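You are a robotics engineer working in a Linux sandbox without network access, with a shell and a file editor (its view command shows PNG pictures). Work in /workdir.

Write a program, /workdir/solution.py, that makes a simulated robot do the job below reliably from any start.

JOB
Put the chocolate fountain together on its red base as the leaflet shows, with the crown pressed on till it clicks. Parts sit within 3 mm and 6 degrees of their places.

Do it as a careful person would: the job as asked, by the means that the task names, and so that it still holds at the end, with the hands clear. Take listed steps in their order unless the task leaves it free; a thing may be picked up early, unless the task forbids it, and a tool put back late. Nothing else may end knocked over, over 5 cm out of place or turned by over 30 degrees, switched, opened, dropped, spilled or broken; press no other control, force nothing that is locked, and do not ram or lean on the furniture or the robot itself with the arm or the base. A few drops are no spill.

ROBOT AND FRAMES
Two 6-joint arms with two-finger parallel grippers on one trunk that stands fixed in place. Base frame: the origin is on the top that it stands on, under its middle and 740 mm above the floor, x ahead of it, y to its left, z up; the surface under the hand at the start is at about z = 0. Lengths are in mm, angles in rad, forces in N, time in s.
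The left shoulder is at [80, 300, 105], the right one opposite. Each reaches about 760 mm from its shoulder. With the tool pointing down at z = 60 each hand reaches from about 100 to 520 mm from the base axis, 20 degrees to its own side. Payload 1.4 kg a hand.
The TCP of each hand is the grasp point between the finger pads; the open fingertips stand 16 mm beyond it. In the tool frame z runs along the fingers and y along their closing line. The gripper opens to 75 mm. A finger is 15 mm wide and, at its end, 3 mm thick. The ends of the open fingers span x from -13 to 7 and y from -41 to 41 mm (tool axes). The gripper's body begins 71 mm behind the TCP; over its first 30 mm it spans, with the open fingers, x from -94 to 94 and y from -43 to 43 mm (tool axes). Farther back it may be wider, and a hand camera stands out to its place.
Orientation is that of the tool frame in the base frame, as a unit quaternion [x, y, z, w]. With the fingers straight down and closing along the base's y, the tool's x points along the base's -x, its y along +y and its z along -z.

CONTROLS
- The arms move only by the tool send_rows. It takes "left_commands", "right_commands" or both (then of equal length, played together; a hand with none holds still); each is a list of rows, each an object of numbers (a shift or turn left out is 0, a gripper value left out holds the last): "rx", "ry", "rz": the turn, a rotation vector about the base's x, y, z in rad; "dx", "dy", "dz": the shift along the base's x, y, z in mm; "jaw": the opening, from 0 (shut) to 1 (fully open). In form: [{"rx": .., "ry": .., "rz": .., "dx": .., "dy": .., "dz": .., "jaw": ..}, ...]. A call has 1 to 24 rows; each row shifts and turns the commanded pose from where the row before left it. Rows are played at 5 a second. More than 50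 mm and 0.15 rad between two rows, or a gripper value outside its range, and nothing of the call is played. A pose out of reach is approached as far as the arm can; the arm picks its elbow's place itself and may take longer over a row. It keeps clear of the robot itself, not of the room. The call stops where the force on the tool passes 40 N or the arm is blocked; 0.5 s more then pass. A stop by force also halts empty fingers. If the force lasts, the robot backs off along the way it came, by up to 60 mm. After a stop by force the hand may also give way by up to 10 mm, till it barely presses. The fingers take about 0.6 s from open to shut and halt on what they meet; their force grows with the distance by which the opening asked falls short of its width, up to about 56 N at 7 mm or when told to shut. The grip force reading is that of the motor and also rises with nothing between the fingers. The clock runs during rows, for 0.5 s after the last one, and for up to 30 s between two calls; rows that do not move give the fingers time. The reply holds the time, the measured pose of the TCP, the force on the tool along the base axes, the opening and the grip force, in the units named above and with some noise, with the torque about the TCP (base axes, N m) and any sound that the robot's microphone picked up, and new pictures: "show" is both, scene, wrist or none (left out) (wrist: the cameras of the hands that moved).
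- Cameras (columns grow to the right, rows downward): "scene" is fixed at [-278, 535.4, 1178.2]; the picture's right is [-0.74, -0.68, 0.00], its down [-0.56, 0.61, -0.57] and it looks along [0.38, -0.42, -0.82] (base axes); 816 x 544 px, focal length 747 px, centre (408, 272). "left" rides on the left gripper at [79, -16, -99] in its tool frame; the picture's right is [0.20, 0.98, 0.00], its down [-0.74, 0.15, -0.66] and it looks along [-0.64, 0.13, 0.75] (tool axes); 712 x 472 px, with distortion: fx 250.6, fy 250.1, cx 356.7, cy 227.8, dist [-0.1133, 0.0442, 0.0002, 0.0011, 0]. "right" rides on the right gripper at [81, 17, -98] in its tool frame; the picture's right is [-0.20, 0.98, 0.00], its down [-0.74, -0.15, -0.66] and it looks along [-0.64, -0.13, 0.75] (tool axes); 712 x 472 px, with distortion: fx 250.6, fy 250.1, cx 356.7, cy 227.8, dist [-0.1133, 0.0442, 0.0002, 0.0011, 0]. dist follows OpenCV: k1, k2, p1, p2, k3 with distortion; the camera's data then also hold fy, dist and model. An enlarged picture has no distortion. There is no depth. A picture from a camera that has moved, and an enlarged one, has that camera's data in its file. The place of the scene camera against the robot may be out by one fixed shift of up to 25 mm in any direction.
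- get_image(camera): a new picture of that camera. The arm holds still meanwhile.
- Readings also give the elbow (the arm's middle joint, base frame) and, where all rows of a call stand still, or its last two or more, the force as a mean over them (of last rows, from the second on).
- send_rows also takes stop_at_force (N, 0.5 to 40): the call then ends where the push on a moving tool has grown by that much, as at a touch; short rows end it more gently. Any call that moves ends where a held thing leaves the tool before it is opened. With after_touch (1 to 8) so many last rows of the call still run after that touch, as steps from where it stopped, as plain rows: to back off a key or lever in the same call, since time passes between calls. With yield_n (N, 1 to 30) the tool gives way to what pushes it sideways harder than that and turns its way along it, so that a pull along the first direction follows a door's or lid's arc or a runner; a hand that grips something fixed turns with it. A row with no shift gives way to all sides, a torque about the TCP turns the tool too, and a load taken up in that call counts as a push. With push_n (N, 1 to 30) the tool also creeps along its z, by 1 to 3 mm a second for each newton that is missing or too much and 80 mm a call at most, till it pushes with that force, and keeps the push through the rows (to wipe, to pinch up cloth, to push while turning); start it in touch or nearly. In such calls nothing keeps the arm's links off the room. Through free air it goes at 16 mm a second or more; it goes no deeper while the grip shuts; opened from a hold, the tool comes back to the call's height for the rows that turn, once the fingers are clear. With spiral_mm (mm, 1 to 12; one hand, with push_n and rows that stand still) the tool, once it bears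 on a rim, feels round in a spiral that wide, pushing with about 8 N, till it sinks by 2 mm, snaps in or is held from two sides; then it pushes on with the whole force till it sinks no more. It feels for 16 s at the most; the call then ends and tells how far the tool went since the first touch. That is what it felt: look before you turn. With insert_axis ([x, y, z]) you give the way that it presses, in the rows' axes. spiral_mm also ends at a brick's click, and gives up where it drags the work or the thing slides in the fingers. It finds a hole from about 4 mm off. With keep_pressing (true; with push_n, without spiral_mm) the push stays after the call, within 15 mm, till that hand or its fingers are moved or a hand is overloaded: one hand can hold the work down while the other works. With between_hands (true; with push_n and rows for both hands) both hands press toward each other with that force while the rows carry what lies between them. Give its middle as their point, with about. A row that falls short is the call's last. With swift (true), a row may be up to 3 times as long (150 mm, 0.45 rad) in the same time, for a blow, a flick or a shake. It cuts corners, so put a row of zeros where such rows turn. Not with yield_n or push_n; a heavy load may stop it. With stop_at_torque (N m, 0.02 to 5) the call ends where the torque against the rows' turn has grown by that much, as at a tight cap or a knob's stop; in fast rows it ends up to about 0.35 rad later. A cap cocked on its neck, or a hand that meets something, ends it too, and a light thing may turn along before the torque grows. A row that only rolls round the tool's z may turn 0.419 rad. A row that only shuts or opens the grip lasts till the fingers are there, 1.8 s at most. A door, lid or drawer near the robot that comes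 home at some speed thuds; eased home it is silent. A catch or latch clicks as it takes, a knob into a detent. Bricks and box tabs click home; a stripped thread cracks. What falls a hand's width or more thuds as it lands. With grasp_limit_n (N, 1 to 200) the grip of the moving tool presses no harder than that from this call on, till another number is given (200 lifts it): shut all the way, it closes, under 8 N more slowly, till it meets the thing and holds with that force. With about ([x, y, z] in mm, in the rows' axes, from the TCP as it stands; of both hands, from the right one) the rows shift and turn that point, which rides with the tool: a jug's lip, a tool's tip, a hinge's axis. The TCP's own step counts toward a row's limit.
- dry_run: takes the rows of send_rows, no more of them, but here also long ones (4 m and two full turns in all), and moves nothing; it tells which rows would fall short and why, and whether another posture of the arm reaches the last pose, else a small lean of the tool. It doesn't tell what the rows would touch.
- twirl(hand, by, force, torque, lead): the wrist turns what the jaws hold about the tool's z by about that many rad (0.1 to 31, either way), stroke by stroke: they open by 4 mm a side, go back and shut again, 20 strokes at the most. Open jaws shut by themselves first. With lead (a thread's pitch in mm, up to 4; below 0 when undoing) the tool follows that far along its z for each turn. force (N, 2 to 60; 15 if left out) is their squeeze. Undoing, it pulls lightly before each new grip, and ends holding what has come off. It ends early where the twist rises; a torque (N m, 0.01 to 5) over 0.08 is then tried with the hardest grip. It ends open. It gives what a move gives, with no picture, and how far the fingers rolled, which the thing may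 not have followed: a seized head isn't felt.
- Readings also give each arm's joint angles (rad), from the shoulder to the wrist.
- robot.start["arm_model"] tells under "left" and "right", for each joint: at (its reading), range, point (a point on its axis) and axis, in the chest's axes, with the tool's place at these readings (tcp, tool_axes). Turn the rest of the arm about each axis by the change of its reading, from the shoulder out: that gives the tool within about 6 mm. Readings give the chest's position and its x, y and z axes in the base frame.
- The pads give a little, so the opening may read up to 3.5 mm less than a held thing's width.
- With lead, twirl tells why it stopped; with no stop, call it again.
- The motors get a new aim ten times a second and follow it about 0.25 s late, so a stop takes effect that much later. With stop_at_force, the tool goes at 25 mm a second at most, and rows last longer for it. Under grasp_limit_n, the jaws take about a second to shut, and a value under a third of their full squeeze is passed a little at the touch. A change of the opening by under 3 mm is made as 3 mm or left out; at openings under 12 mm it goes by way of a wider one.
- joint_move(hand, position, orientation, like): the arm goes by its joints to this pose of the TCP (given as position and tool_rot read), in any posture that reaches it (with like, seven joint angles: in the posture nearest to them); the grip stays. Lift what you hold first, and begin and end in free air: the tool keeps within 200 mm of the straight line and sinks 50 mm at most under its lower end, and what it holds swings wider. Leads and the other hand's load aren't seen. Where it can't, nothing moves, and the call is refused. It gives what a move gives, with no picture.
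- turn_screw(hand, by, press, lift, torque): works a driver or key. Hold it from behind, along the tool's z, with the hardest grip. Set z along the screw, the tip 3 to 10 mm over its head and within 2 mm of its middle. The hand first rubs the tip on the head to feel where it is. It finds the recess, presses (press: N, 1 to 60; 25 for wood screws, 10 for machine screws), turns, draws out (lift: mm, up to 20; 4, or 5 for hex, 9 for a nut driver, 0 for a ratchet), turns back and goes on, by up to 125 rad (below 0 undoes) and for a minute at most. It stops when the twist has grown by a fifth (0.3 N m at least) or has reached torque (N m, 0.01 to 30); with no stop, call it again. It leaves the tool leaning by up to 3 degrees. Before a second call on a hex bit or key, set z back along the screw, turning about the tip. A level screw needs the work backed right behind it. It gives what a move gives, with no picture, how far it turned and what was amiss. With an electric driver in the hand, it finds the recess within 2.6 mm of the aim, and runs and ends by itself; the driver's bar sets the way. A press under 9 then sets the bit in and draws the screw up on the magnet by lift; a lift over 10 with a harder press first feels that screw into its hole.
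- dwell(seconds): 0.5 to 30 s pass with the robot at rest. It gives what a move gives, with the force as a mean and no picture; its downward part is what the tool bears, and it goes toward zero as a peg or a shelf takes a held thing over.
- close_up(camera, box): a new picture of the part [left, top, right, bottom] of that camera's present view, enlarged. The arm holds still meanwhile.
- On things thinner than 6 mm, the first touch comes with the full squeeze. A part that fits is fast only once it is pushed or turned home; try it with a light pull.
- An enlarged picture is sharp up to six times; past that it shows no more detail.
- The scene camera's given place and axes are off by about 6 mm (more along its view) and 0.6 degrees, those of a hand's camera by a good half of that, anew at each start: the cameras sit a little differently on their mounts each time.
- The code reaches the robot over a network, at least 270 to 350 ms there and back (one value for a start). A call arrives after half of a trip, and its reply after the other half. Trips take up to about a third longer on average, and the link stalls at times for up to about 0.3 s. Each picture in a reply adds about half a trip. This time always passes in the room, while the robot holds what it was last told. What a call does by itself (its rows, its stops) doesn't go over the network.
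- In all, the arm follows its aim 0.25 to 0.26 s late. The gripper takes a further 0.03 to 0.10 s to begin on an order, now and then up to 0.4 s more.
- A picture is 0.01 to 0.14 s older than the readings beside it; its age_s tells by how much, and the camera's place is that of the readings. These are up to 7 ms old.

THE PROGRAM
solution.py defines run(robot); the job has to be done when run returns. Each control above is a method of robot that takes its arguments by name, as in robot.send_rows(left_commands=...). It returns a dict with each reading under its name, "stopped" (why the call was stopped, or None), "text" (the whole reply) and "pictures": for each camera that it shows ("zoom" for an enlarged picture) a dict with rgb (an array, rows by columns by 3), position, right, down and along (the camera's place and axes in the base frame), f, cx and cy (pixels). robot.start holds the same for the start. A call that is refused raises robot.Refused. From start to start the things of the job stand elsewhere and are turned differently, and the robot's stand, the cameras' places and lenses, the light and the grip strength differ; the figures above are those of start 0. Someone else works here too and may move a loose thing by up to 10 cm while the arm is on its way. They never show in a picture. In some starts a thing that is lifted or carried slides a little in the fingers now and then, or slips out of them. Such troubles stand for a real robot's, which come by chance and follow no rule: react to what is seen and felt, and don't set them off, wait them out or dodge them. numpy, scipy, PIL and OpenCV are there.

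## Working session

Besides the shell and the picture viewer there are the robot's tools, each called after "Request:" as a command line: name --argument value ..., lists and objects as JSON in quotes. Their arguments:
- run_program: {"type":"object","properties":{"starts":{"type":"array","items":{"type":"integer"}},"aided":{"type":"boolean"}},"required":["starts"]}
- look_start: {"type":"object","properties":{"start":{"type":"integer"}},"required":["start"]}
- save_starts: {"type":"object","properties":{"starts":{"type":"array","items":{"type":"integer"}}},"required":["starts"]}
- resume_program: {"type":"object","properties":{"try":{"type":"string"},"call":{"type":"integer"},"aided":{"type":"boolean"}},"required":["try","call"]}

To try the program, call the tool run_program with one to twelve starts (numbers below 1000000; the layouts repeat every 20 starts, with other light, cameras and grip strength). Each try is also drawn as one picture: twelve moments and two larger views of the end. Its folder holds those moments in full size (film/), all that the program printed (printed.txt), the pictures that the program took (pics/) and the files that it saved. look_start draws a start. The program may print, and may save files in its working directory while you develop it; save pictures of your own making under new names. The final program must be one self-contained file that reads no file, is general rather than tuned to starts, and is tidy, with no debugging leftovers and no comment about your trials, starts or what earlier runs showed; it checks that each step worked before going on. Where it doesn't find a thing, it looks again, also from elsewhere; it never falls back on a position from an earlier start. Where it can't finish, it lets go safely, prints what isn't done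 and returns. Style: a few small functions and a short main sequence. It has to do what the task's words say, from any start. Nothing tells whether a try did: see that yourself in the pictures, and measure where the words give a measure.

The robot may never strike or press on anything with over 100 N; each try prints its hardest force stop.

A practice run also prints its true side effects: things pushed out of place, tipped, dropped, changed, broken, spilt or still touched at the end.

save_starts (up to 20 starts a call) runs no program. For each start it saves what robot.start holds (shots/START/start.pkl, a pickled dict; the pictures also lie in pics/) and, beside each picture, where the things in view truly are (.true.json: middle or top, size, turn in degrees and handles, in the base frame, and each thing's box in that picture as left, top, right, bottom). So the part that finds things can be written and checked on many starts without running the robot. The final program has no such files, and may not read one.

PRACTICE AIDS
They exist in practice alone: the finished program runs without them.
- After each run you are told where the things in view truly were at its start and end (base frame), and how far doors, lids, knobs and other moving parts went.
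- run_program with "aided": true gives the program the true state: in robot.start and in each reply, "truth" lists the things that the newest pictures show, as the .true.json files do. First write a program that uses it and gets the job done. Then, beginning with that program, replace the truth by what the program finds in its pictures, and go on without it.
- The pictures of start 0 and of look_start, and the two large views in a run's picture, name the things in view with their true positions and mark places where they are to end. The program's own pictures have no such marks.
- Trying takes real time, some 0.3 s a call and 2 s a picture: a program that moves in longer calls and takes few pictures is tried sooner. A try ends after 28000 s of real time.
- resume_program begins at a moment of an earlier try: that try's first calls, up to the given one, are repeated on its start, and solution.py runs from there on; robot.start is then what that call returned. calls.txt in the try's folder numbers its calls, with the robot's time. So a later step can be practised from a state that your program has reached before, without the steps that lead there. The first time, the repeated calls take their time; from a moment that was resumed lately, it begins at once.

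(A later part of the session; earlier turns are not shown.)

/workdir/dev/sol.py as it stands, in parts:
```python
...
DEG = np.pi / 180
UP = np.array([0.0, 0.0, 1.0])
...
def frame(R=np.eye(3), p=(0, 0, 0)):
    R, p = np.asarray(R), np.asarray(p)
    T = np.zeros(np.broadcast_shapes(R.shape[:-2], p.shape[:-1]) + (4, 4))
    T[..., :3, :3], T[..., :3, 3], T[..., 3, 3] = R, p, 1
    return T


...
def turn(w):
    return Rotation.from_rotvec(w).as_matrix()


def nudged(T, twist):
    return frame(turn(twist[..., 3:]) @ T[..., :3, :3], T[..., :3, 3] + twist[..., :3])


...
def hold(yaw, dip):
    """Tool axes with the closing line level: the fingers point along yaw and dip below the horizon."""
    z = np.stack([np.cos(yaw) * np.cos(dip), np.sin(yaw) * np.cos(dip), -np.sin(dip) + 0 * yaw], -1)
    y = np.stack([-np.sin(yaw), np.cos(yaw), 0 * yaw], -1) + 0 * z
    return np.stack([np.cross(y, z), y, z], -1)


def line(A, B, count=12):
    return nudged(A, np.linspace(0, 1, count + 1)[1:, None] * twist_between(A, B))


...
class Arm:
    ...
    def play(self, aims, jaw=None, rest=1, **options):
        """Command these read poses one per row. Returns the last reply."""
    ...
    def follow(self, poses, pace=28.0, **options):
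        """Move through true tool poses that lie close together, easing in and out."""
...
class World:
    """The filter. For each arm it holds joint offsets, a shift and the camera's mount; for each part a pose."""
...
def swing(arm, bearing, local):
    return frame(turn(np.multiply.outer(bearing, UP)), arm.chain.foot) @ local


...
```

View /workdir/pics/dbg.png

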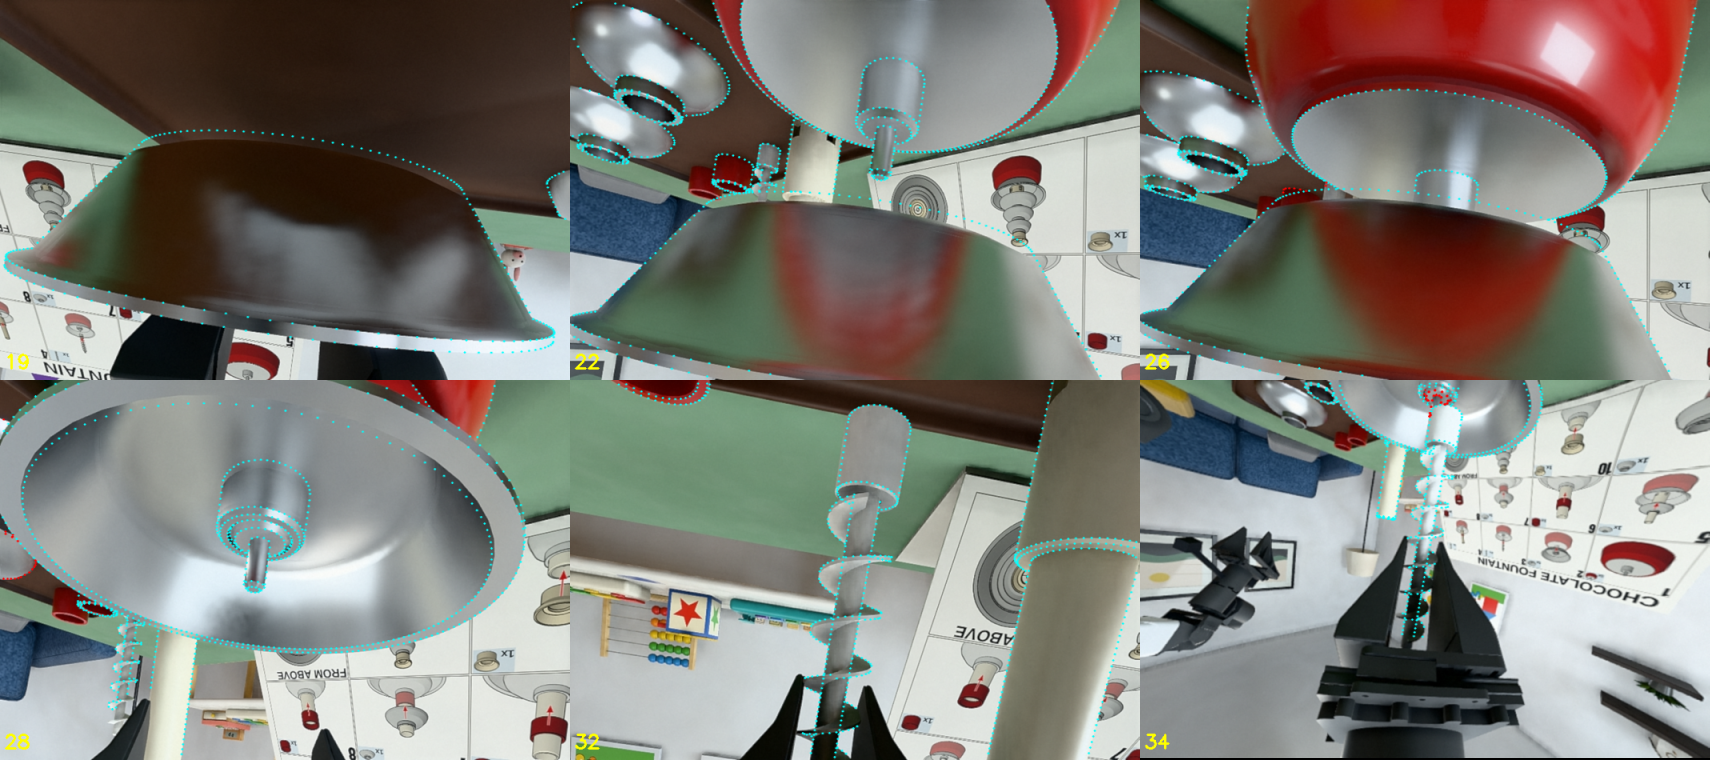

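```bash
cd /workdir; stat -c '%y %n' runs/008_start4*/solution.py runs/008_start4*/film.png runs/009*/solution.py runs/009*/film.png; cat > solution.py <<'E'
import sys; sys.path.insert(0,'/workdir/dev')
from sol import *
import pickle
def run(robot):
    W=World(robot,[]); out={}
    arm=W.arms[0]; A=arm.hand; arm.follow(line(A,frame(hold(0.,45*DEG),A[:3,3]+[10,0,170])))
    yaw=-0.8; T=swing(arm,yaw,frame(hold(0.,35*DEG),[380,0,300])); arm.follow(line(arm.hand,T))
    R=turn(yaw*UP); T=arm.aim
    def go(ds,rest=1):
        arm.play([nudged(T,np.r_[R@np.array(d,float),0,0,0]) for d in ds],rest=rest); return R.T@(arm.reading-T)[:3,3]
    for ax in range(3):
        e=np.eye(3)[ax]; s=np.r_[np.arange(0,4.1,0.4),np.arange(3.6,-4.1,-0.4),np.arange(-3.6,0.1,0.4)]
        out[f'ramp{ax}']=[(x,go([x*e],0)) for x in s]
    rng=np.random.default_rng(0)
    res=[]
    for k in range(14):
        g=rng.normal(size=3)*1.0; d=np.array([0,3,6.]); res.append(go([g+d,g+d,g+0.6*d,g+0.3*d,g])-g)
    out['same']=res; res=[]
    for k in range(14):
        g=rng.normal(size=3)*1.0; d=np.array([2.5,2.5,0]); res.append(go([g+d,g-0.8*d,g+0.6*d,g-0.45*d,g+0.3*d,g-0.15*d,g])-g)
    out['shake']=res; res=[]
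    for k in range(14):
        g=rng.normal(size=3)*1.0; res.append(go([g])-g)
    out['plain']=res
    pickle.dump(out,open('out.pkl','wb'))
E
```

```text
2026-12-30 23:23:18.367204573 +0000 runs/008_start40/solution.py
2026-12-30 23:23:18.181670148 +0000 runs/008_start42/solution.py
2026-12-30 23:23:18.226093951 +0000 runs/008_start45/solution.py
1970-01-01 00:00:00.000000000 +0000 runs/008_start40/film.png
1970-01-01 00:00:00.000000000 +0000 runs/008_start42/film.png
1970-01-01 00:00:00.000000000 +0000 runs/008_start45/film.png
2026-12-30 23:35:49.882144960 +0000 runs/009_start8/solution.py
1970-01-01 00:00:00.000000000 +0000 runs/009_start8/film.png
```

Request:
run_program --starts '[8]' --aided true

```text
start 8: the program ran to its end; ended at 211 s after 167 calls; force stops 0; side effects: none; picture: runs/010_start8/film.png
truly, at the start (base frame, mm): red fountain base middle [290.0, 100.0, 54.0], turned -90.0 degrees; steel fountain basin middle [318.0, 333.0, 24.0], turned -176.0 degrees; white spiral auger middle [375.0, -140.0, 88.0], turned 180.0 degrees; cream fountain tower middle [375.0, -63.0, 100.0], turned -180.0 degrees; large steel tier middle [260.0, -253.0, 22.0], turned -180.0 degrees; red spacer sleeve middle [375.0, -215.0, 20.0], turned -180.0 degrees; middle steel tier middle [258.0, -100.0, 22.0], turned -180.0 degrees; red spacer sleeve middle [375.0, -288.0, 20.0], turned 180.0 degrees; small steel tier middle [362.0, 496.0, 22.0], turned -176.0 degrees; cream fountain crown middle [248.0, 489.0, 20.0], turned -176.0 degrees; brown basin tray middle [314.0, 393.0, 7.0], turned -176.0 degrees; brown tower tray middle [300.0, -175.0, 12.0], turned -180.0 degrees; fountain leaflet middle [563.0, 124.0, 133.0], turned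 -91.0 degrees
truly, at the end (base frame, mm): red fountain base middle [290.0, 100.0, 54.0], turned -90.0 degrees; steel fountain basin middle [318.0, 333.0, 24.0], turned -176.0 degrees; white spiral auger middle [375.0, -140.0, 88.0], turned 180.0 degrees; cream fountain tower middle [375.0, -63.0, 100.0], turned -180.0 degrees; large steel tier middle [260.0, -253.0, 22.0], turned -180.0 degrees; red spacer sleeve middle [375.0, -215.0, 20.0], turned -180.0 degrees; middle steel tier middle [258.0, -100.0, 22.0], turned -180.0 degrees; red spacer sleeve middle [375.0, -288.0, 20.0], turned 180.0 degrees; small steel tier middle [362.0, 496.0, 22.0], turned -176.0 degrees; cream fountain crown middle [248.0, 489.0, 20.0], turned -176.0 degrees; brown tower tray middle [300.0, -175.0, 12.0], turned -180.0 degrees; fountain leaflet middle [563.0, 124.0, 133.0], turned -91.0 degrees
```

```bash
cd /workdir; ls; ls dev runs; wc -l dev/p*.py; cat solution.py
```

```text
dev
mont.py
pics
runs
shots
solution.py
start0
dev:
__pycache__
ba.py
build.sh
cam0.py
cams.pkl
fing.py
harness.py
joff.py
kin.py
lib0.py
p1_geom.py
p2_view.py
p3_arm.py
p4_world.py
p5_plan.py
p6_job.py
prof.pkl
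refit.py
scene8.npy
shapes0.py
shots.pkl
show.py
sol.py
t_aug.py
t_base.py
t_dbg.py
t_plan.py
t_steps.py
t_survey.py
tools.py
util.py
vis.py

runs:
002_start8
003_start8
004_start8
005_start8
006_start8
007_start20
007_start22
007_start25
007_start26
007_start29
007_start33
008_start40
008_start42
008_start45
009_start8
010_start8
  249 dev/p1_geom.py
  213 dev/p2_view.py
  145 dev/p3_arm.py
  188 dev/p4_world.py
  134 dev/p5_plan.py
  223 dev/p6_job.py
 1152 total
import sys; sys.path.insert(0,'/workdir/dev')
from sol import *
import pickle
def run(robot):
    W=World(robot,[]); out={}
    arm=W.arms[0]; A=arm.hand; arm.follow(line(A,frame(hold(0.,45*DEG),A[:3,3]+[10,0,170])))
    yaw=-0.8; T=swing(arm,yaw,frame(hold(0.,35*DEG),[380,0,300])); arm.follow(line(arm.hand,T))
    R=turn(yaw*UP); T=arm.aim
    def go(ds,rest=1):
        arm.play([nudged(T,np.r_[R@np.array(d,float),0,0,0]) for d in ds],rest=rest); return R.T@(arm.reading-T)[:3,3]
    for ax in range(3):
        e=np.eye(3)[ax]; s=np.r_[np.arange(0,4.1,0.4),np.arange(3.6,-4.1,-0.4),np.arange(-3.6,0.1,0.4)]
        out[f'ramp{ax}']=[(x,go([x*e],0)) for x in s]
    rng=np.random.default_rng(0)
    res=[]
    for k in range(14):
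        g=rng.normal(size=3)*1.0; d=np.array([0,3,6.]); res.append(go([g+d,g+d,g+0.6*d,g+0.3*d,g])-g)
    out['same']=res; res=[]
    for k in range(14):
        g=rng.normal(size=3)*1.0; d=np.array([2.5,2.5,0]); res.append(go([g+d,g-0.8*d,g+0.6*d,g-0.45*d,g+0.3*d,g-0.15*d,g])-g)
    out['shake']=res; res=[]
    for k in range(14):
        g=rng.normal(size=3)*1.0; res.append(go([g])-g)
    out['plain']=res
    pickle.dump(out,open('out.pkl','wb'))
```

```bash
cd /workdir/dev; cat p1_geom.py p2_view.py
```

```text
"""Put the chocolate fountain together on its red base, in the leaflet's order.

Every part is round, so it is found and followed by fitting its outline in the hand cameras' pictures.
One Kalman filter holds the parts' poses together with the arms' and cameras' errors.
Lengths are in mm, angles in rad, poses are 4 x 4 matrices, twists are (shift, turn).
"""
from collections import namedtuple
from itertools import product

import cv2
import numpy as np
from scipy.spatial import ConvexHull
from scipy.spatial.transform import Rotation

DEG = np.pi / 180
UP = np.array([0.0, 0.0, 1.0])
TRAY_FLOOR, LEAFLET_FOOT = 5.0, 455.0
WORK_AREA = np.array([[120.0, -600.0], [500.0, 740.0]])


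class Trouble(Exception):
    """A step did not work."""


# ---------------------------------------------------------------- geometry

def unit(v):
    return v / np.maximum(np.linalg.norm(v, axis=-1, keepdims=True), 1e-9)


def frame(R=np.eye(3), p=(0, 0, 0)):
    R, p = np.asarray(R), np.asarray(p)
    T = np.zeros(np.broadcast_shapes(R.shape[:-2], p.shape[:-1]) + (4, 4))
    T[..., :3, :3], T[..., :3, 3], T[..., 3, 3] = R, p, 1
    return T


def inv(T):
    return np.linalg.inv(T)


def spun(T, D):
    return D @ np.swapaxes(T[..., :3, :3], -1, -2)


def moved(T, P):
    return spun(T, P) + T[..., None, :3, 3]


def turn(w):
    return Rotation.from_rotvec(w).as_matrix()


def nudged(T, twist):
    return frame(turn(twist[..., 3:]) @ T[..., :3, :3], T[..., :3, 3] + twist[..., :3])


def twist_between(A, B):
    R = B[..., :3, :3] @ np.swapaxes(A[..., :3, :3], -1, -2)
    return np.concatenate([B[..., :3, 3] - A[..., :3, 3], Rotation.from_matrix(R).as_rotvec()], -1)


def raised(T, height):
    return T @ frame(p=height * UP)


def upright(T, height):
    """The pose T stood up straight at that height, with its turn about the vertical kept."""
    return frame(turn(np.arctan2(T[1, 0], T[0, 0]) * UP), [T[0, 3], T[1, 3], height])


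def hold(yaw, dip):
    """Tool axes with the closing line level: the fingers point along yaw and dip below the horizon."""
    z = np.stack([np.cos(yaw) * np.cos(dip), np.sin(yaw) * np.cos(dip), -np.sin(dip) + 0 * yaw], -1)
    y = np.stack([-np.sin(yaw), np.cos(yaw), 0 * yaw], -1) + 0 * z
    return np.stack([np.cross(y, z), y, z], -1)


def line(A, B, count=12):
    return nudged(A, np.linspace(0, 1, count + 1)[1:, None] * twist_between(A, B))


def lever(offset, R=np.eye(3)):
    """Matrix that carries a twist given in axes R to the point that lies offset from its pivot."""
    return np.block([[R, np.cross(R.T, offset).T], [np.zeros((3, 3)), R]])


def spread(xy, z, tilt, yaw=0.0):
    return np.array([xy, xy, z, tilt * DEG, tilt * DEG, yaw * DEG])


# ---------------------------------------------------------------- shapes

class Lathe:
    """A solid of revolution. Profile rows are (radius, height, how clearly that corner shows)."""
    turns, loose_yaw = [0.0], 0.1

    def __init__(self, colour, profile, tint=0.6):
        self.colour, self.tint = colour, tint
        self.r, self.z, self.crease = np.array(profile, float).T
        self.dr, self.dz = np.diff(self.r), np.diff(self.z)
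        self.normal = unit(np.column_stack([self.dz, -self.dr]))
        self.radius, self.height = self.r.max(), self.z.max()
        self.middle = UP * self.height / 2
        self.drums = [(r, z) for r, z in zip(self.r, self.z) if not ((self.r >= r) & (self.z >= z) & (self.r + self.z > r + z)).any()]

    def outline(self, eye, step):
        """Points, directions and weights of the lines that an eye at that place would see."""
        far, bearing = np.hypot(*eye[:2]), np.arctan2(eye[1], eye[0])
        lines = [self.ring(i, far, eye[2], step) for i in range(1, len(self.r) - 1)]
        lines += [self.flank(i, far, eye[2], step, side) for i in range(len(self.dr)) for side in (-1, 1)]
        P, D, W = map(np.concatenate, zip(*lines))
        R = turn(bearing * UP).T
        return P @ R, D @ R, W

    def ring(self, i, far, high, step):
        r, z, (before, after) = self.r[i], self.z[i], self.normal[i - 1:i + 1]
        count = int(np.clip(2 * np.pi * r / step, 10, 160))
        a = (np.arange(count) + 0.5) * 2 * np.pi / count
        faces = [n[0] * (far * np.cos(a) - r) + n[1] * (high - z) > 0 for n in (before, after)]
        convex = before[0] * after[1] > before[1] * after[0]
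        W = np.where(faces[0] != faces[1], 1.0 * convex, self.crease[i] * faces[0])
        W = W * min(1, 2 * np.pi * r / step / count)
        c, s, W = np.cos(a[W > 0]), np.sin(a[W > 0]), W[W > 0]
        return np.column_stack([r * c, r * s, z + 0 * c]), np.column_stack([-s, c, 0 * c]), W

    def flank(self, i, far, high, step, side):
        out, up = self.normal[i]
        c = (self.r[i] - up * (high - self.z[i]) / max(out, 1e-6)) / far
        count = round(np.hypot(self.dr[i], self.dz[i]) / step) if out > 0.05 and abs(c) < 1 else 0
        t = (np.arange(count)[:, None] + 0.5) / max(count, 1)
        radial = np.array([c, side * np.sqrt(max(1 - c * c, 0)), 0])
        along = radial * self.dr[i] + UP * self.dz[i]
        return radial * self.r[i] + UP * self.z[i] + t * along, unit(along) + 0 * t, np.ones(count)

    def hides(self, eye, P):
        """Which points lie behind this solid."""
        d, r0, z0, dr, dz = P - eye, self.r[:-1], self.z[:-1], self.dr, self.dz
        m, s = r0 * dz + dr * (eye[2] - z0), dr * d[:, 2:]
        A = (d[:, :2] ** 2).sum(1)[:, None] * dz * dz - s * s + 1e-12
        B = (d[:, :2] @ eye[:2])[:, None] * dz * dz - m * s
        square = B * B - A * (eye[:2] @ eye[:2] * dz * dz - m * m)
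        t = (np.multiply.outer([-1, 1], np.sqrt(np.maximum(square, 0))) - B) / A
        x, y, z = (eye[k] + t * d[:, k:k + 1] for k in range(3))
        u = np.where(dz == 0, np.hypot(x, y) - r0, z - z0) / np.where(dz == 0, dr, dz)
        before = (t > 0) & (t < 1 - 1.5 / np.linalg.norm(d, axis=1)[:, None])
        return (((square > 0) | (dz == 0)) & before & (u >= 0) & (u <= 1)).any((0, 2))

    def distance(self, P):
        r, z = np.hypot(P[..., :1], P[..., 1:2]) - self.r[:-1], P[..., 2:] - self.z[:-1]
        u = np.clip((r * self.dr + z * self.dz) / (self.dr ** 2 + self.dz ** 2), 0, 1)
        return np.hypot(r - u * self.dr, z - u * self.dz).min(-1)

    def skin(self):
        """Points spread over the outer surface."""
        heights = np.linspace(0, self.height, int(self.height / 15) + 2)
        top = self.z.argmax() + 1
        radii = [max(12, self.r[np.abs(self.z - z) < 9].max(initial=0), np.interp(z, self.z[1:top], self.r[1:top]))
                 for z in heights]
        return np.array([[r * np.cos(a), r * np.sin(a), z] for r, z in zip(radii, heights)
                         for a in np.linspace(0, 2 * np.pi, int(r / 5) + 4, endpoint=False)])


class Screw(Lathe):
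    """A lathe shape with one right-handed flight round it."""
    FLIGHT, PITCH, THICK, FROM, TO = 11.5, 18.3, 1.4, 26.0, 154.0
    turns, loose_yaw = np.arange(4) * np.pi / 2, 25.0

    def __init__(self, colour, profile):
        super().__init__(colour, profile)
        self.drums = [(self.FLIGHT, self.height)]

    def outline(self, eye, step):
        count = int((self.TO - self.FROM) / self.PITCH * 2 * np.pi * self.FLIGHT / step / 1.3)
        z = np.linspace(self.FROM, self.TO, count)
        a, rise = 2 * np.pi * (z - self.FROM) / self.PITCH, self.PITCH / (2 * np.pi * self.FLIGHT)
        out, along = np.column_stack([np.cos(a), np.sin(a), 0 * a]), np.column_stack([-np.sin(a), np.cos(a), rise + 0 * a])
        P = self.FLIGHT * out + z[:, None] * UP
        P[:, 2] -= self.THICK / 2 * np.sign(((eye - P) * out).sum(1) * ((eye - P) * np.cross(out, along)).sum(1))
        broadside = np.linalg.norm(np.cross(unit(eye - P), unit(along)), axis=1)
        core = super().outline(eye, step)
        weight = core[2] * np.where((core[0][:, 2] > self.FROM) & (core[0][:, 2] < self.TO), 0.4, 1)
        return np.vstack([core[0], P]), np.vstack([core[1], unit(along)]), np.r_[weight, 0.7 * broadside ** 2]


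class Hull:
    """A convex solid, grown by a margin."""

    def __init__(self, points, margin):
        self.planes = ConvexHull(points).equations - [0, 0, 0, margin]

    def hides(self, eye, P):
        pace = (P - eye) @ self.planes[:, :3].T
        t = -(self.planes @ np.append(eye, 1)) / np.where(np.abs(pace) < 1e-9, 1e-9, pace)
        return np.where(pace < 0, t, 0).max(1) < np.where(pace > 0, t, 1).min(1).clip(None, 1)


class Fingers:
    """The two fingers at an opening, in the tool frame. Their outline tells where the hand camera sits."""
    EDGE = np.array([[6.6, 23.1, -48.4], [6.7, 7.4, -10.9], [6.4, 2.6, 16], [6.4, 0, 16], [-4.7, 0, 16],
                     [-18.2, 0.1, 1], [-37.2, 1.5, -20], [-51.9, 2.5, -36]])
    SOLID = np.array([[7, 0, 16], [-5, 0, 16], [7, 3, 16], [7, 0, -66], [7, 24, -66], [7, 24, -48],
                      [-88, 0, -66], [-88, 24, -66]])
    colour, tint, middle = "dark", 0.0, np.zeros(3)

    def __init__(self, opening):
        self.sides = [(np.array([1, s, 1]), np.array([0, s * opening / 2, 0])) for s in (-1, 1)]

    def outline(self, eye, step):
        P, D = [], []
        for mirror, shift in self.sides:
            corners = self.EDGE * mirror + shift
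            for a, b in zip(corners, corners[1:]):
                count = max(2, round(np.linalg.norm(b - a) / step))
                P += [a + (b - a) * (k + 0.5) / count for k in range(count)]
                D += [unit(b - a)] * count
        return np.array(P), np.array(D), np.ones(len(P))

    def hides(self, eye, P):
        return np.zeros(len(P), bool)

    def solids(self, margin):
        body = [[x, y, z] for x in (10, -94) for y in (-62, 62) for z in (-61, -200)]
        return [Hull(body, margin)] + [Hull(self.SOLID * m + s, margin) for m, s in self.sides]


def tier(dome):
    collar = [(20.5, 24, 0.5), (20.5, 33.4, 0.5), (20, 34, 0.5), (16.4, 34, 1), (16.4, 18, 1), (18, 18, 0)]
    rim = [(18, 18, 0), (dome[0][0] - 2, 0, 0), (*dome[0], 1)]
    return Lathe("pale", rim + [(r, z, 0) for r, z in dome[1:]] + collar)


BASE = Lathe("red", [(0, 0, 0), (65, 0, 0), (72.6, 8, 0), (74.5, 12, 0), (73.6, 30, 0), (71.8, 51, 0), (65.5, 64, 0),
                     (63, 67, 0), (56.1, 67.8, 0), (56.1, 70, 1), (12, 70, 0.3), (12, 88, 0.3), (9.7, 90, 0.3),
                     (4, 90, 0.3), (4, 106.5, 0.3), (2.5, 108, 0.3), (0, 108, 0)], tint=0.1)
BASIN = Lathe("pale", [(12.3, 0, 0), (58.2, 0, 1), (80, 35, 0), (84, 36, 1), (84, 38, 1), (77, 38, 1),
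                       (57, 4, 0), (50, 2, 0), (16.7, 2, 0.3), (16.7, 17.8, 0.5), (15.3, 19.5, 0.5),
                       (12.3, 19.5, 1), (12.3, 0, 0)])
AUGER = Screw("pale", [(4.4, 0, 0), (10, 0, 1), (10, 21, 1), (4.4, 21, 0), (4.4, 165, 1), (0, 165, 0)])
TOWER = Lathe("pale", [(17, 0, 0), (21.6, 0, 1), (21.6, 63.9, 0.5), (20.4, 65, 0.5), (16, 65, 0.5),
                       (16, 188, 0.5), (14.7, 190, 0.5), (12.7, 190, 1), (12.7, 66, 0)])
SLEEVE = Lathe("red", [(17, 0, 0), (20.5, 0, 1), (20.5, 29.3, 0.5), (19.8, 30, 0.5), (17, 30, 1), (17, 0, 0)], 0.9)
CROWN = Lathe("pale", [(16.5, 0, 0), (20.5, 0, 1), (20.5, 17, 0), (27, 26, 0.3), (27, 30, 1), (24.8, 30, 1),
                       (18, 19.5, 0.5), (12.5, 19.5, 1), (12.5, 17, 0.5), (16.5, 17, 0), (16.5, 0, 0)])
LARGE = tier([(58, 0), (55.1, 5.8), (49.2, 12.4), (35.5, 19)])
MIDDLE = tier([(48, 0), (46, 5.7), (39.7, 14.3), (32.8, 19)])
SMALL = tier([(39, 0), (37.1, 5.7), (32.1, 16.9), (28.2, 19.5)])

TIERS = LARGE, MIDDLE, SMALL

# ---------------------------------------------------------------- pictures

class View:
    """One picture, with the camera's lens and what is measured in it."""

    def __init__(self, picture):
        self.rgb = picture["rgb"]
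        self.image = cv2.GaussianBlur(22 * np.sqrt(self.rgb.astype(np.float32) + 12), (0, 0), 0.8)
        self.focal = np.array([picture["f"], picture.get("fy", picture["f"])])
        self.centre = np.array([picture["cx"], picture["cy"]])
        self.distortion = picture.get("dist", np.zeros(5))
        self.size = np.array(self.rgb.shape[1::-1])
        axes = np.column_stack([picture["right"], picture["down"], picture["along"]])
        self.given = frame(Rotation.from_matrix(axes).as_matrix(), picture["position"])
        self.maps = {}

    def project(self, P):
        k1, k2, p1, p2, _ = self.distortion
        depth = np.maximum(P[..., 2], 1.0)
        a, b = P[..., 0] / depth, P[..., 1] / depth
        r2 = np.minimum(a * a + b * b, 4)
        gain = 1 + r2 * (k1 + k2 * r2) + 2 * (p1 * b + p2 * a)
        return np.stack([a * gain + p2 * r2, b * gain + p1 * r2], -1) * self.focal + self.centre

    def trace(self, P, D):
        """Pixels of outline points given in the camera's frame, and the normals there."""
        uv = self.project(P)
        along = unit(self.project(P + 0.05 * D) - uv)
        return uv, along[..., ::-1] * [-1, 1]

    def inside(self, uv):
        return ((uv > 3) & (uv < self.size - 4)).all(-1)

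    def box(self, P):
        """A box in the picture's proportions round points given in the camera's frame."""
        uv = np.clip(self.project(P), 0, self.size)
        low, high = uv.min(0) - 9, uv.max(0) + 9
        half = self.size / 2 * np.clip(((high - low) / self.size).max(), 1 / 5, 1)
        middle = np.clip((low + high) / 2, half, self.size - half)
        return [int(round(x)) for x in (*(middle - half), *(middle + half))]

    def pixels(self, uv):
        ij = np.clip(np.round(uv), 0, self.size - 1).astype(int)
        return ij[..., 1], ij[..., 0]

    def sample(self, uv):
        return cv2.remap(self.image, uv.astype(np.float32), None, cv2.INTER_LINEAR, borderMode=cv2.BORDER_REPLICATE)

    def colour(self, name):
        if name not in self.maps:
            r, g, b = np.moveaxis(cv2.GaussianBlur(self.rgb.astype(np.float32), (0, 0), 1.2) + 4, 2, 0)
            self.maps["red"] = np.clip(2 * (r / (g + b) - 0.95), 0, 1)
            self.maps["pale"] = np.clip(2 - np.abs(np.log(r / g)) / 0.11, 0, 1) * np.clip(g / 30 - 1, 0, 1)
            self.maps["dark"] = np.clip(2 - g / 70, 0, 1)
        return self.maps[name]

    def edge_map(self, slack):
        """For 8 directions: how much of an edge lies within slack pixels, beyond what clutter would give."""
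        if slack not in self.maps:
            gx, gy = (cv2.Sobel(self.image, -1, *d, scale=1 / 8) for d in ((1, 0), (0, 1)))
            xx, yy, xy = (gx * gx).sum(2), (gy * gy).sum(2), (gx * gy).sum(2)
            slope, angle = np.sqrt(xx + yy), np.arctan2(2 * xy, xx - yy)
            ridge = np.clip(2 * slope / (cv2.blur(slope, (7, 7)) + 1) - 1.6, 0, 1) * slope / (slope + 4)
            disc = cv2.getStructuringElement(cv2.MORPH_ELLIPSE, (2 * slack + 1,) * 2)
            layers = []
            for k in range(8):
                layer = cv2.dilate(ridge * np.clip(2 * np.cos(angle - k * np.pi / 4) - 0.8, 0, 1), disc)
                layer = cv2.GaussianBlur(layer, (0, 0), 0.5 + slack / 2)
                layers.append(layer - 0.7 * cv2.blur(layer, (12 * slack + 19,) * 2))
            self.maps[slack] = np.stack(layers, -1)
        return self.maps[slack]

    def tint(self, shape, T, P, size=0.7):
        """Share of the shape's own colour along its outline drawn at another size, for one pose or many."""
        uv = self.project(moved(T, size * P[::3] + (1 - size) * shape.middle))
        return (self.colour(shape.colour)[self.pixels(uv)] * self.inside(uv)).mean(-1)

    def likeness(self, shape, T, outline, slack):
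        """Rough score of an outline at many poses."""
        P, D, W = outline
        uv, n = self.trace(moved(T, P), spun(T, D))
        direction = np.round(np.arctan2(n[..., 1], n[..., 0]) * 8 / np.pi).astype(int) % 8
        edges = self.edge_map(slack)[(*self.pixels(uv), direction)] * self.inside(uv)
        return edges @ W / W.sum() + 0.3 * np.minimum(self.tint(shape, T, P), 0.6)

    def nearest_edges(self, uv, n, reach):
        """Offset along n of the best colour step near each pixel, and how clear that step is."""
        s = 0.5 * np.arange(-int(2 * reach) - 3, int(2 * reach) + 4)
        across, along = uv[:, None] + s[:, None] * n[:, None], n[:, None, ::-1] * [1, -1]
        left, mid, right = (self.sample(across + k * along) for k in (-2, 0, 2))
        mean = (left + mid + right) / 3
        step = np.linalg.norm(mean[:, 2:] - mean[:, :-2], axis=2)
        askew = np.linalg.norm(right - left, axis=2)[:, 2:-2] / 4
        low, top, high, s = step[:, :-2], step[:, 1:-1], step[:, 2:], s[2:-2]
        clear = top ** 2 / (top ** 2 + 12 + 8 * askew ** 2) * ((top >= low) & (top > high))
        best = np.arange(len(uv)), (clear * top ** 0.25 * np.exp(-(s / reach) ** 2)).argmax(1)
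        shift = 0.25 * (high - low)[best] / np.maximum((2 * top - low - high)[best], 1e-6)
        return s[best[1]] + shift.clip(-0.5, 0.5), clear[best]


def visible_outline(view, shape, T, others, spacing=5):
    """Outline of a shape at pose T in the camera's frame, without what is hidden; also the share that shows."""
    eye = inv(T)[:3, 3]
    P, D, W = shape.outline(eye, spacing * np.linalg.norm(eye - shape.middle) / view.focal[0])
    shows = ~shape.hides(eye, P)
    whole, seen = W[shows].sum(), moved(T, P)
    shows &= view.inside(view.project(seen)) & (seen[:, 2] > 20)
    for solid, place in others:
        back = inv(place)
        shows[shows] = ~solid.hides(back[:3, 3], moved(back, seen[shows]))
    return (P[shows], D[shows], W[shows]), W[shows].sum() / max(whole, 1)


def thinned(outline, count):
    keep = np.unique(np.linspace(0, len(outline[0]) - 1, count).astype(int))
    return tuple(a[keep] for a in outline)


def pixel_rates(view, T, outline):
    """Pixels and normals of an outline, and how far it moves along them for each component of a twist."""
    P = moved(T, outline[0])
    uv, n = view.trace(P, spun(T, outline[1]))
    G = np.stack([((view.project(P + 0.05 * e) - uv) * n).sum(1) / 0.05 for e in np.eye(3)], 1)
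    return uv, n, np.hstack([G, np.cross(P - T[:3, 3], G)])


def rough_guesses(view, shape, T, cov, outline):
    """A few likely twists of the pose T, from random trials drawn ever closer round the best ones."""
    outline = thinned(outline, 110)
    rates = pixel_rates(view, T, outline)[2]
    motion, prior = rates.T @ rates / len(rates), np.linalg.inv(cov)
    blur = 2 * np.sqrt(np.trace(motion @ cov))
    guesses, random = np.zeros((1, 6)), np.random.default_rng(0)
    while blur > 0.8:
        count = 2500 if blur > 16 else 600
        root = np.linalg.cholesky(np.linalg.inv(0.7 * prior + motion / blur ** 2))
        trials = np.resize(guesses, (count, 6)) + random.normal(size=(count, 6)) @ root.T
        trials[:len(guesses)] = guesses
        score = view.likeness(shape, nudged(T, trials), outline, 4 if blur > 8 else 2 if blur > 2.5 else 1)
        score -= 0.002 * ((trials @ prior) * trials).sum(1)
        guesses, blur = trials[np.argsort(-score)[:12]], min(blur * 0.55, 15) if blur < 60 else blur * 0.4
    distinct = [guesses[0]]
    for guess in [*guesses[1:], np.zeros(6)]:
        if min(np.abs(rates @ (guess - other)).mean() for other in distinct) > 1.0:
            distinct.append(guess)
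    return distinct[:3]


class Fit:
    """A shape's pose in the camera's frame, drawn onto the picture's edges from a first guess."""

    def __init__(self, view, shape, T, cov, others, twist):
        prior, self.quality, self.merit = np.linalg.inv(cov), 0.0, -1.0
        scale = view.focal[0] / np.linalg.norm(moved(T, shape.middle[None]))
        grain = np.hypot(0.6, 0.15 * scale)
        for k, reach in enumerate(grain * np.array([6, 5, 4, 3, 3, 2.5, 2.5])):
            self.pose = nudged(T, twist)
            if k in (0, 3):
                outline, self.share = visible_outline(view, shape, self.pose, others, 4)
            if len(outline[0]) < 10:
                return
            uv, n, rates = pixel_rates(view, self.pose, outline)
            offset, clear = view.nearest_edges(uv, n, reach)
            weight = outline[2] * clear / (1 + (offset / (0.45 * reach)) ** 2) ** 2
            trust = weight * min(1, 50 / outline[2].sum()) / (0.8 * grain) ** 2
            self.information = rates.T @ (rates * trust[:, None])
            twist = twist + np.linalg.solve(self.information + prior, rates.T @ (trust * offset) - prior @ twist)
        self.pose, self.support = nudged(T, twist), weight.sum()
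        self.tint = view.tint(shape, self.pose, outline[0])
        self.quality = self.support / outline[2].sum()
        self.surprise = twist @ prior @ twist
        self.merit = self.quality + 0.3 * min(self.tint, 0.4) - 0.004 * self.surprise
        self.likeness = self.quality + 0.5 * min(self.tint - shape.tint, 0)

    def good(self):
        return self.quality > 0.3 and self.support > 8 and self.surprise < 40


def best_fit(view, shape, T, cov, others):
    """The best fit near pose T, or None if the shape is not in view there."""
    outline, _ = visible_outline(view, shape, T, others)
    if outline[2].sum() < 12:
        return None
    fits = [Fit(view, shape, T, cov, others, twist) for twist in rough_guesses(view, shape, T, cov, outline)]
    return max(fits, key=lambda fit: fit.merit)


def likely_places(view, camera, shape, height, count=4):
    """Poses in the work area at which the shape, upright at that height, best matches the picture."""
    eye, back = camera[:3, 3], inv(camera)
    poses, scores = [np.zeros((0, 4, 4))], [[]]
    for far in np.arange(max(70, shape.radius + 20), 520, 4.0):
        a = np.arange(-np.pi, np.pi, 3.5 / far)
        places = np.column_stack([eye[0] - far * np.cos(a), eye[1] - far * np.sin(a), height + 0 * a])
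        middle = moved(back, places + shape.middle)
        ok = view.inside(view.project(middle)) & (middle[:, 2] > 40) & in_work_area(places)
        for yaw in shape.turns if ok.any() else []:
            local = np.array([far * np.cos(yaw), -far * np.sin(yaw), eye[2] - height])
            P, D, W = shape.outline(local, 4 * np.linalg.norm(local) / view.focal[0])
            shows = ~shape.hides(local, P)
            poses.append(frame(turn((a[ok, None] + yaw) * UP), places[ok]))
            scores.append(view.likeness(shape, back @ poses[-1], thinned((P[shows], D[shows], W[shows]), 70), 2))
    poses, best = np.concatenate(poses)[np.argsort(-np.concatenate(scores))], []
    while len(poses) and len(best) < count:
        best.append(poses[0])
        poses = poses[np.linalg.norm(poses[:, :3, 3] - poses[0, :3, 3], axis=1) > 30]
    return best


def in_work_area(P):
    return ((P[..., :2] > WORK_AREA[0]) & (P[..., :2] < WORK_AREA[1])).all(-1)
```

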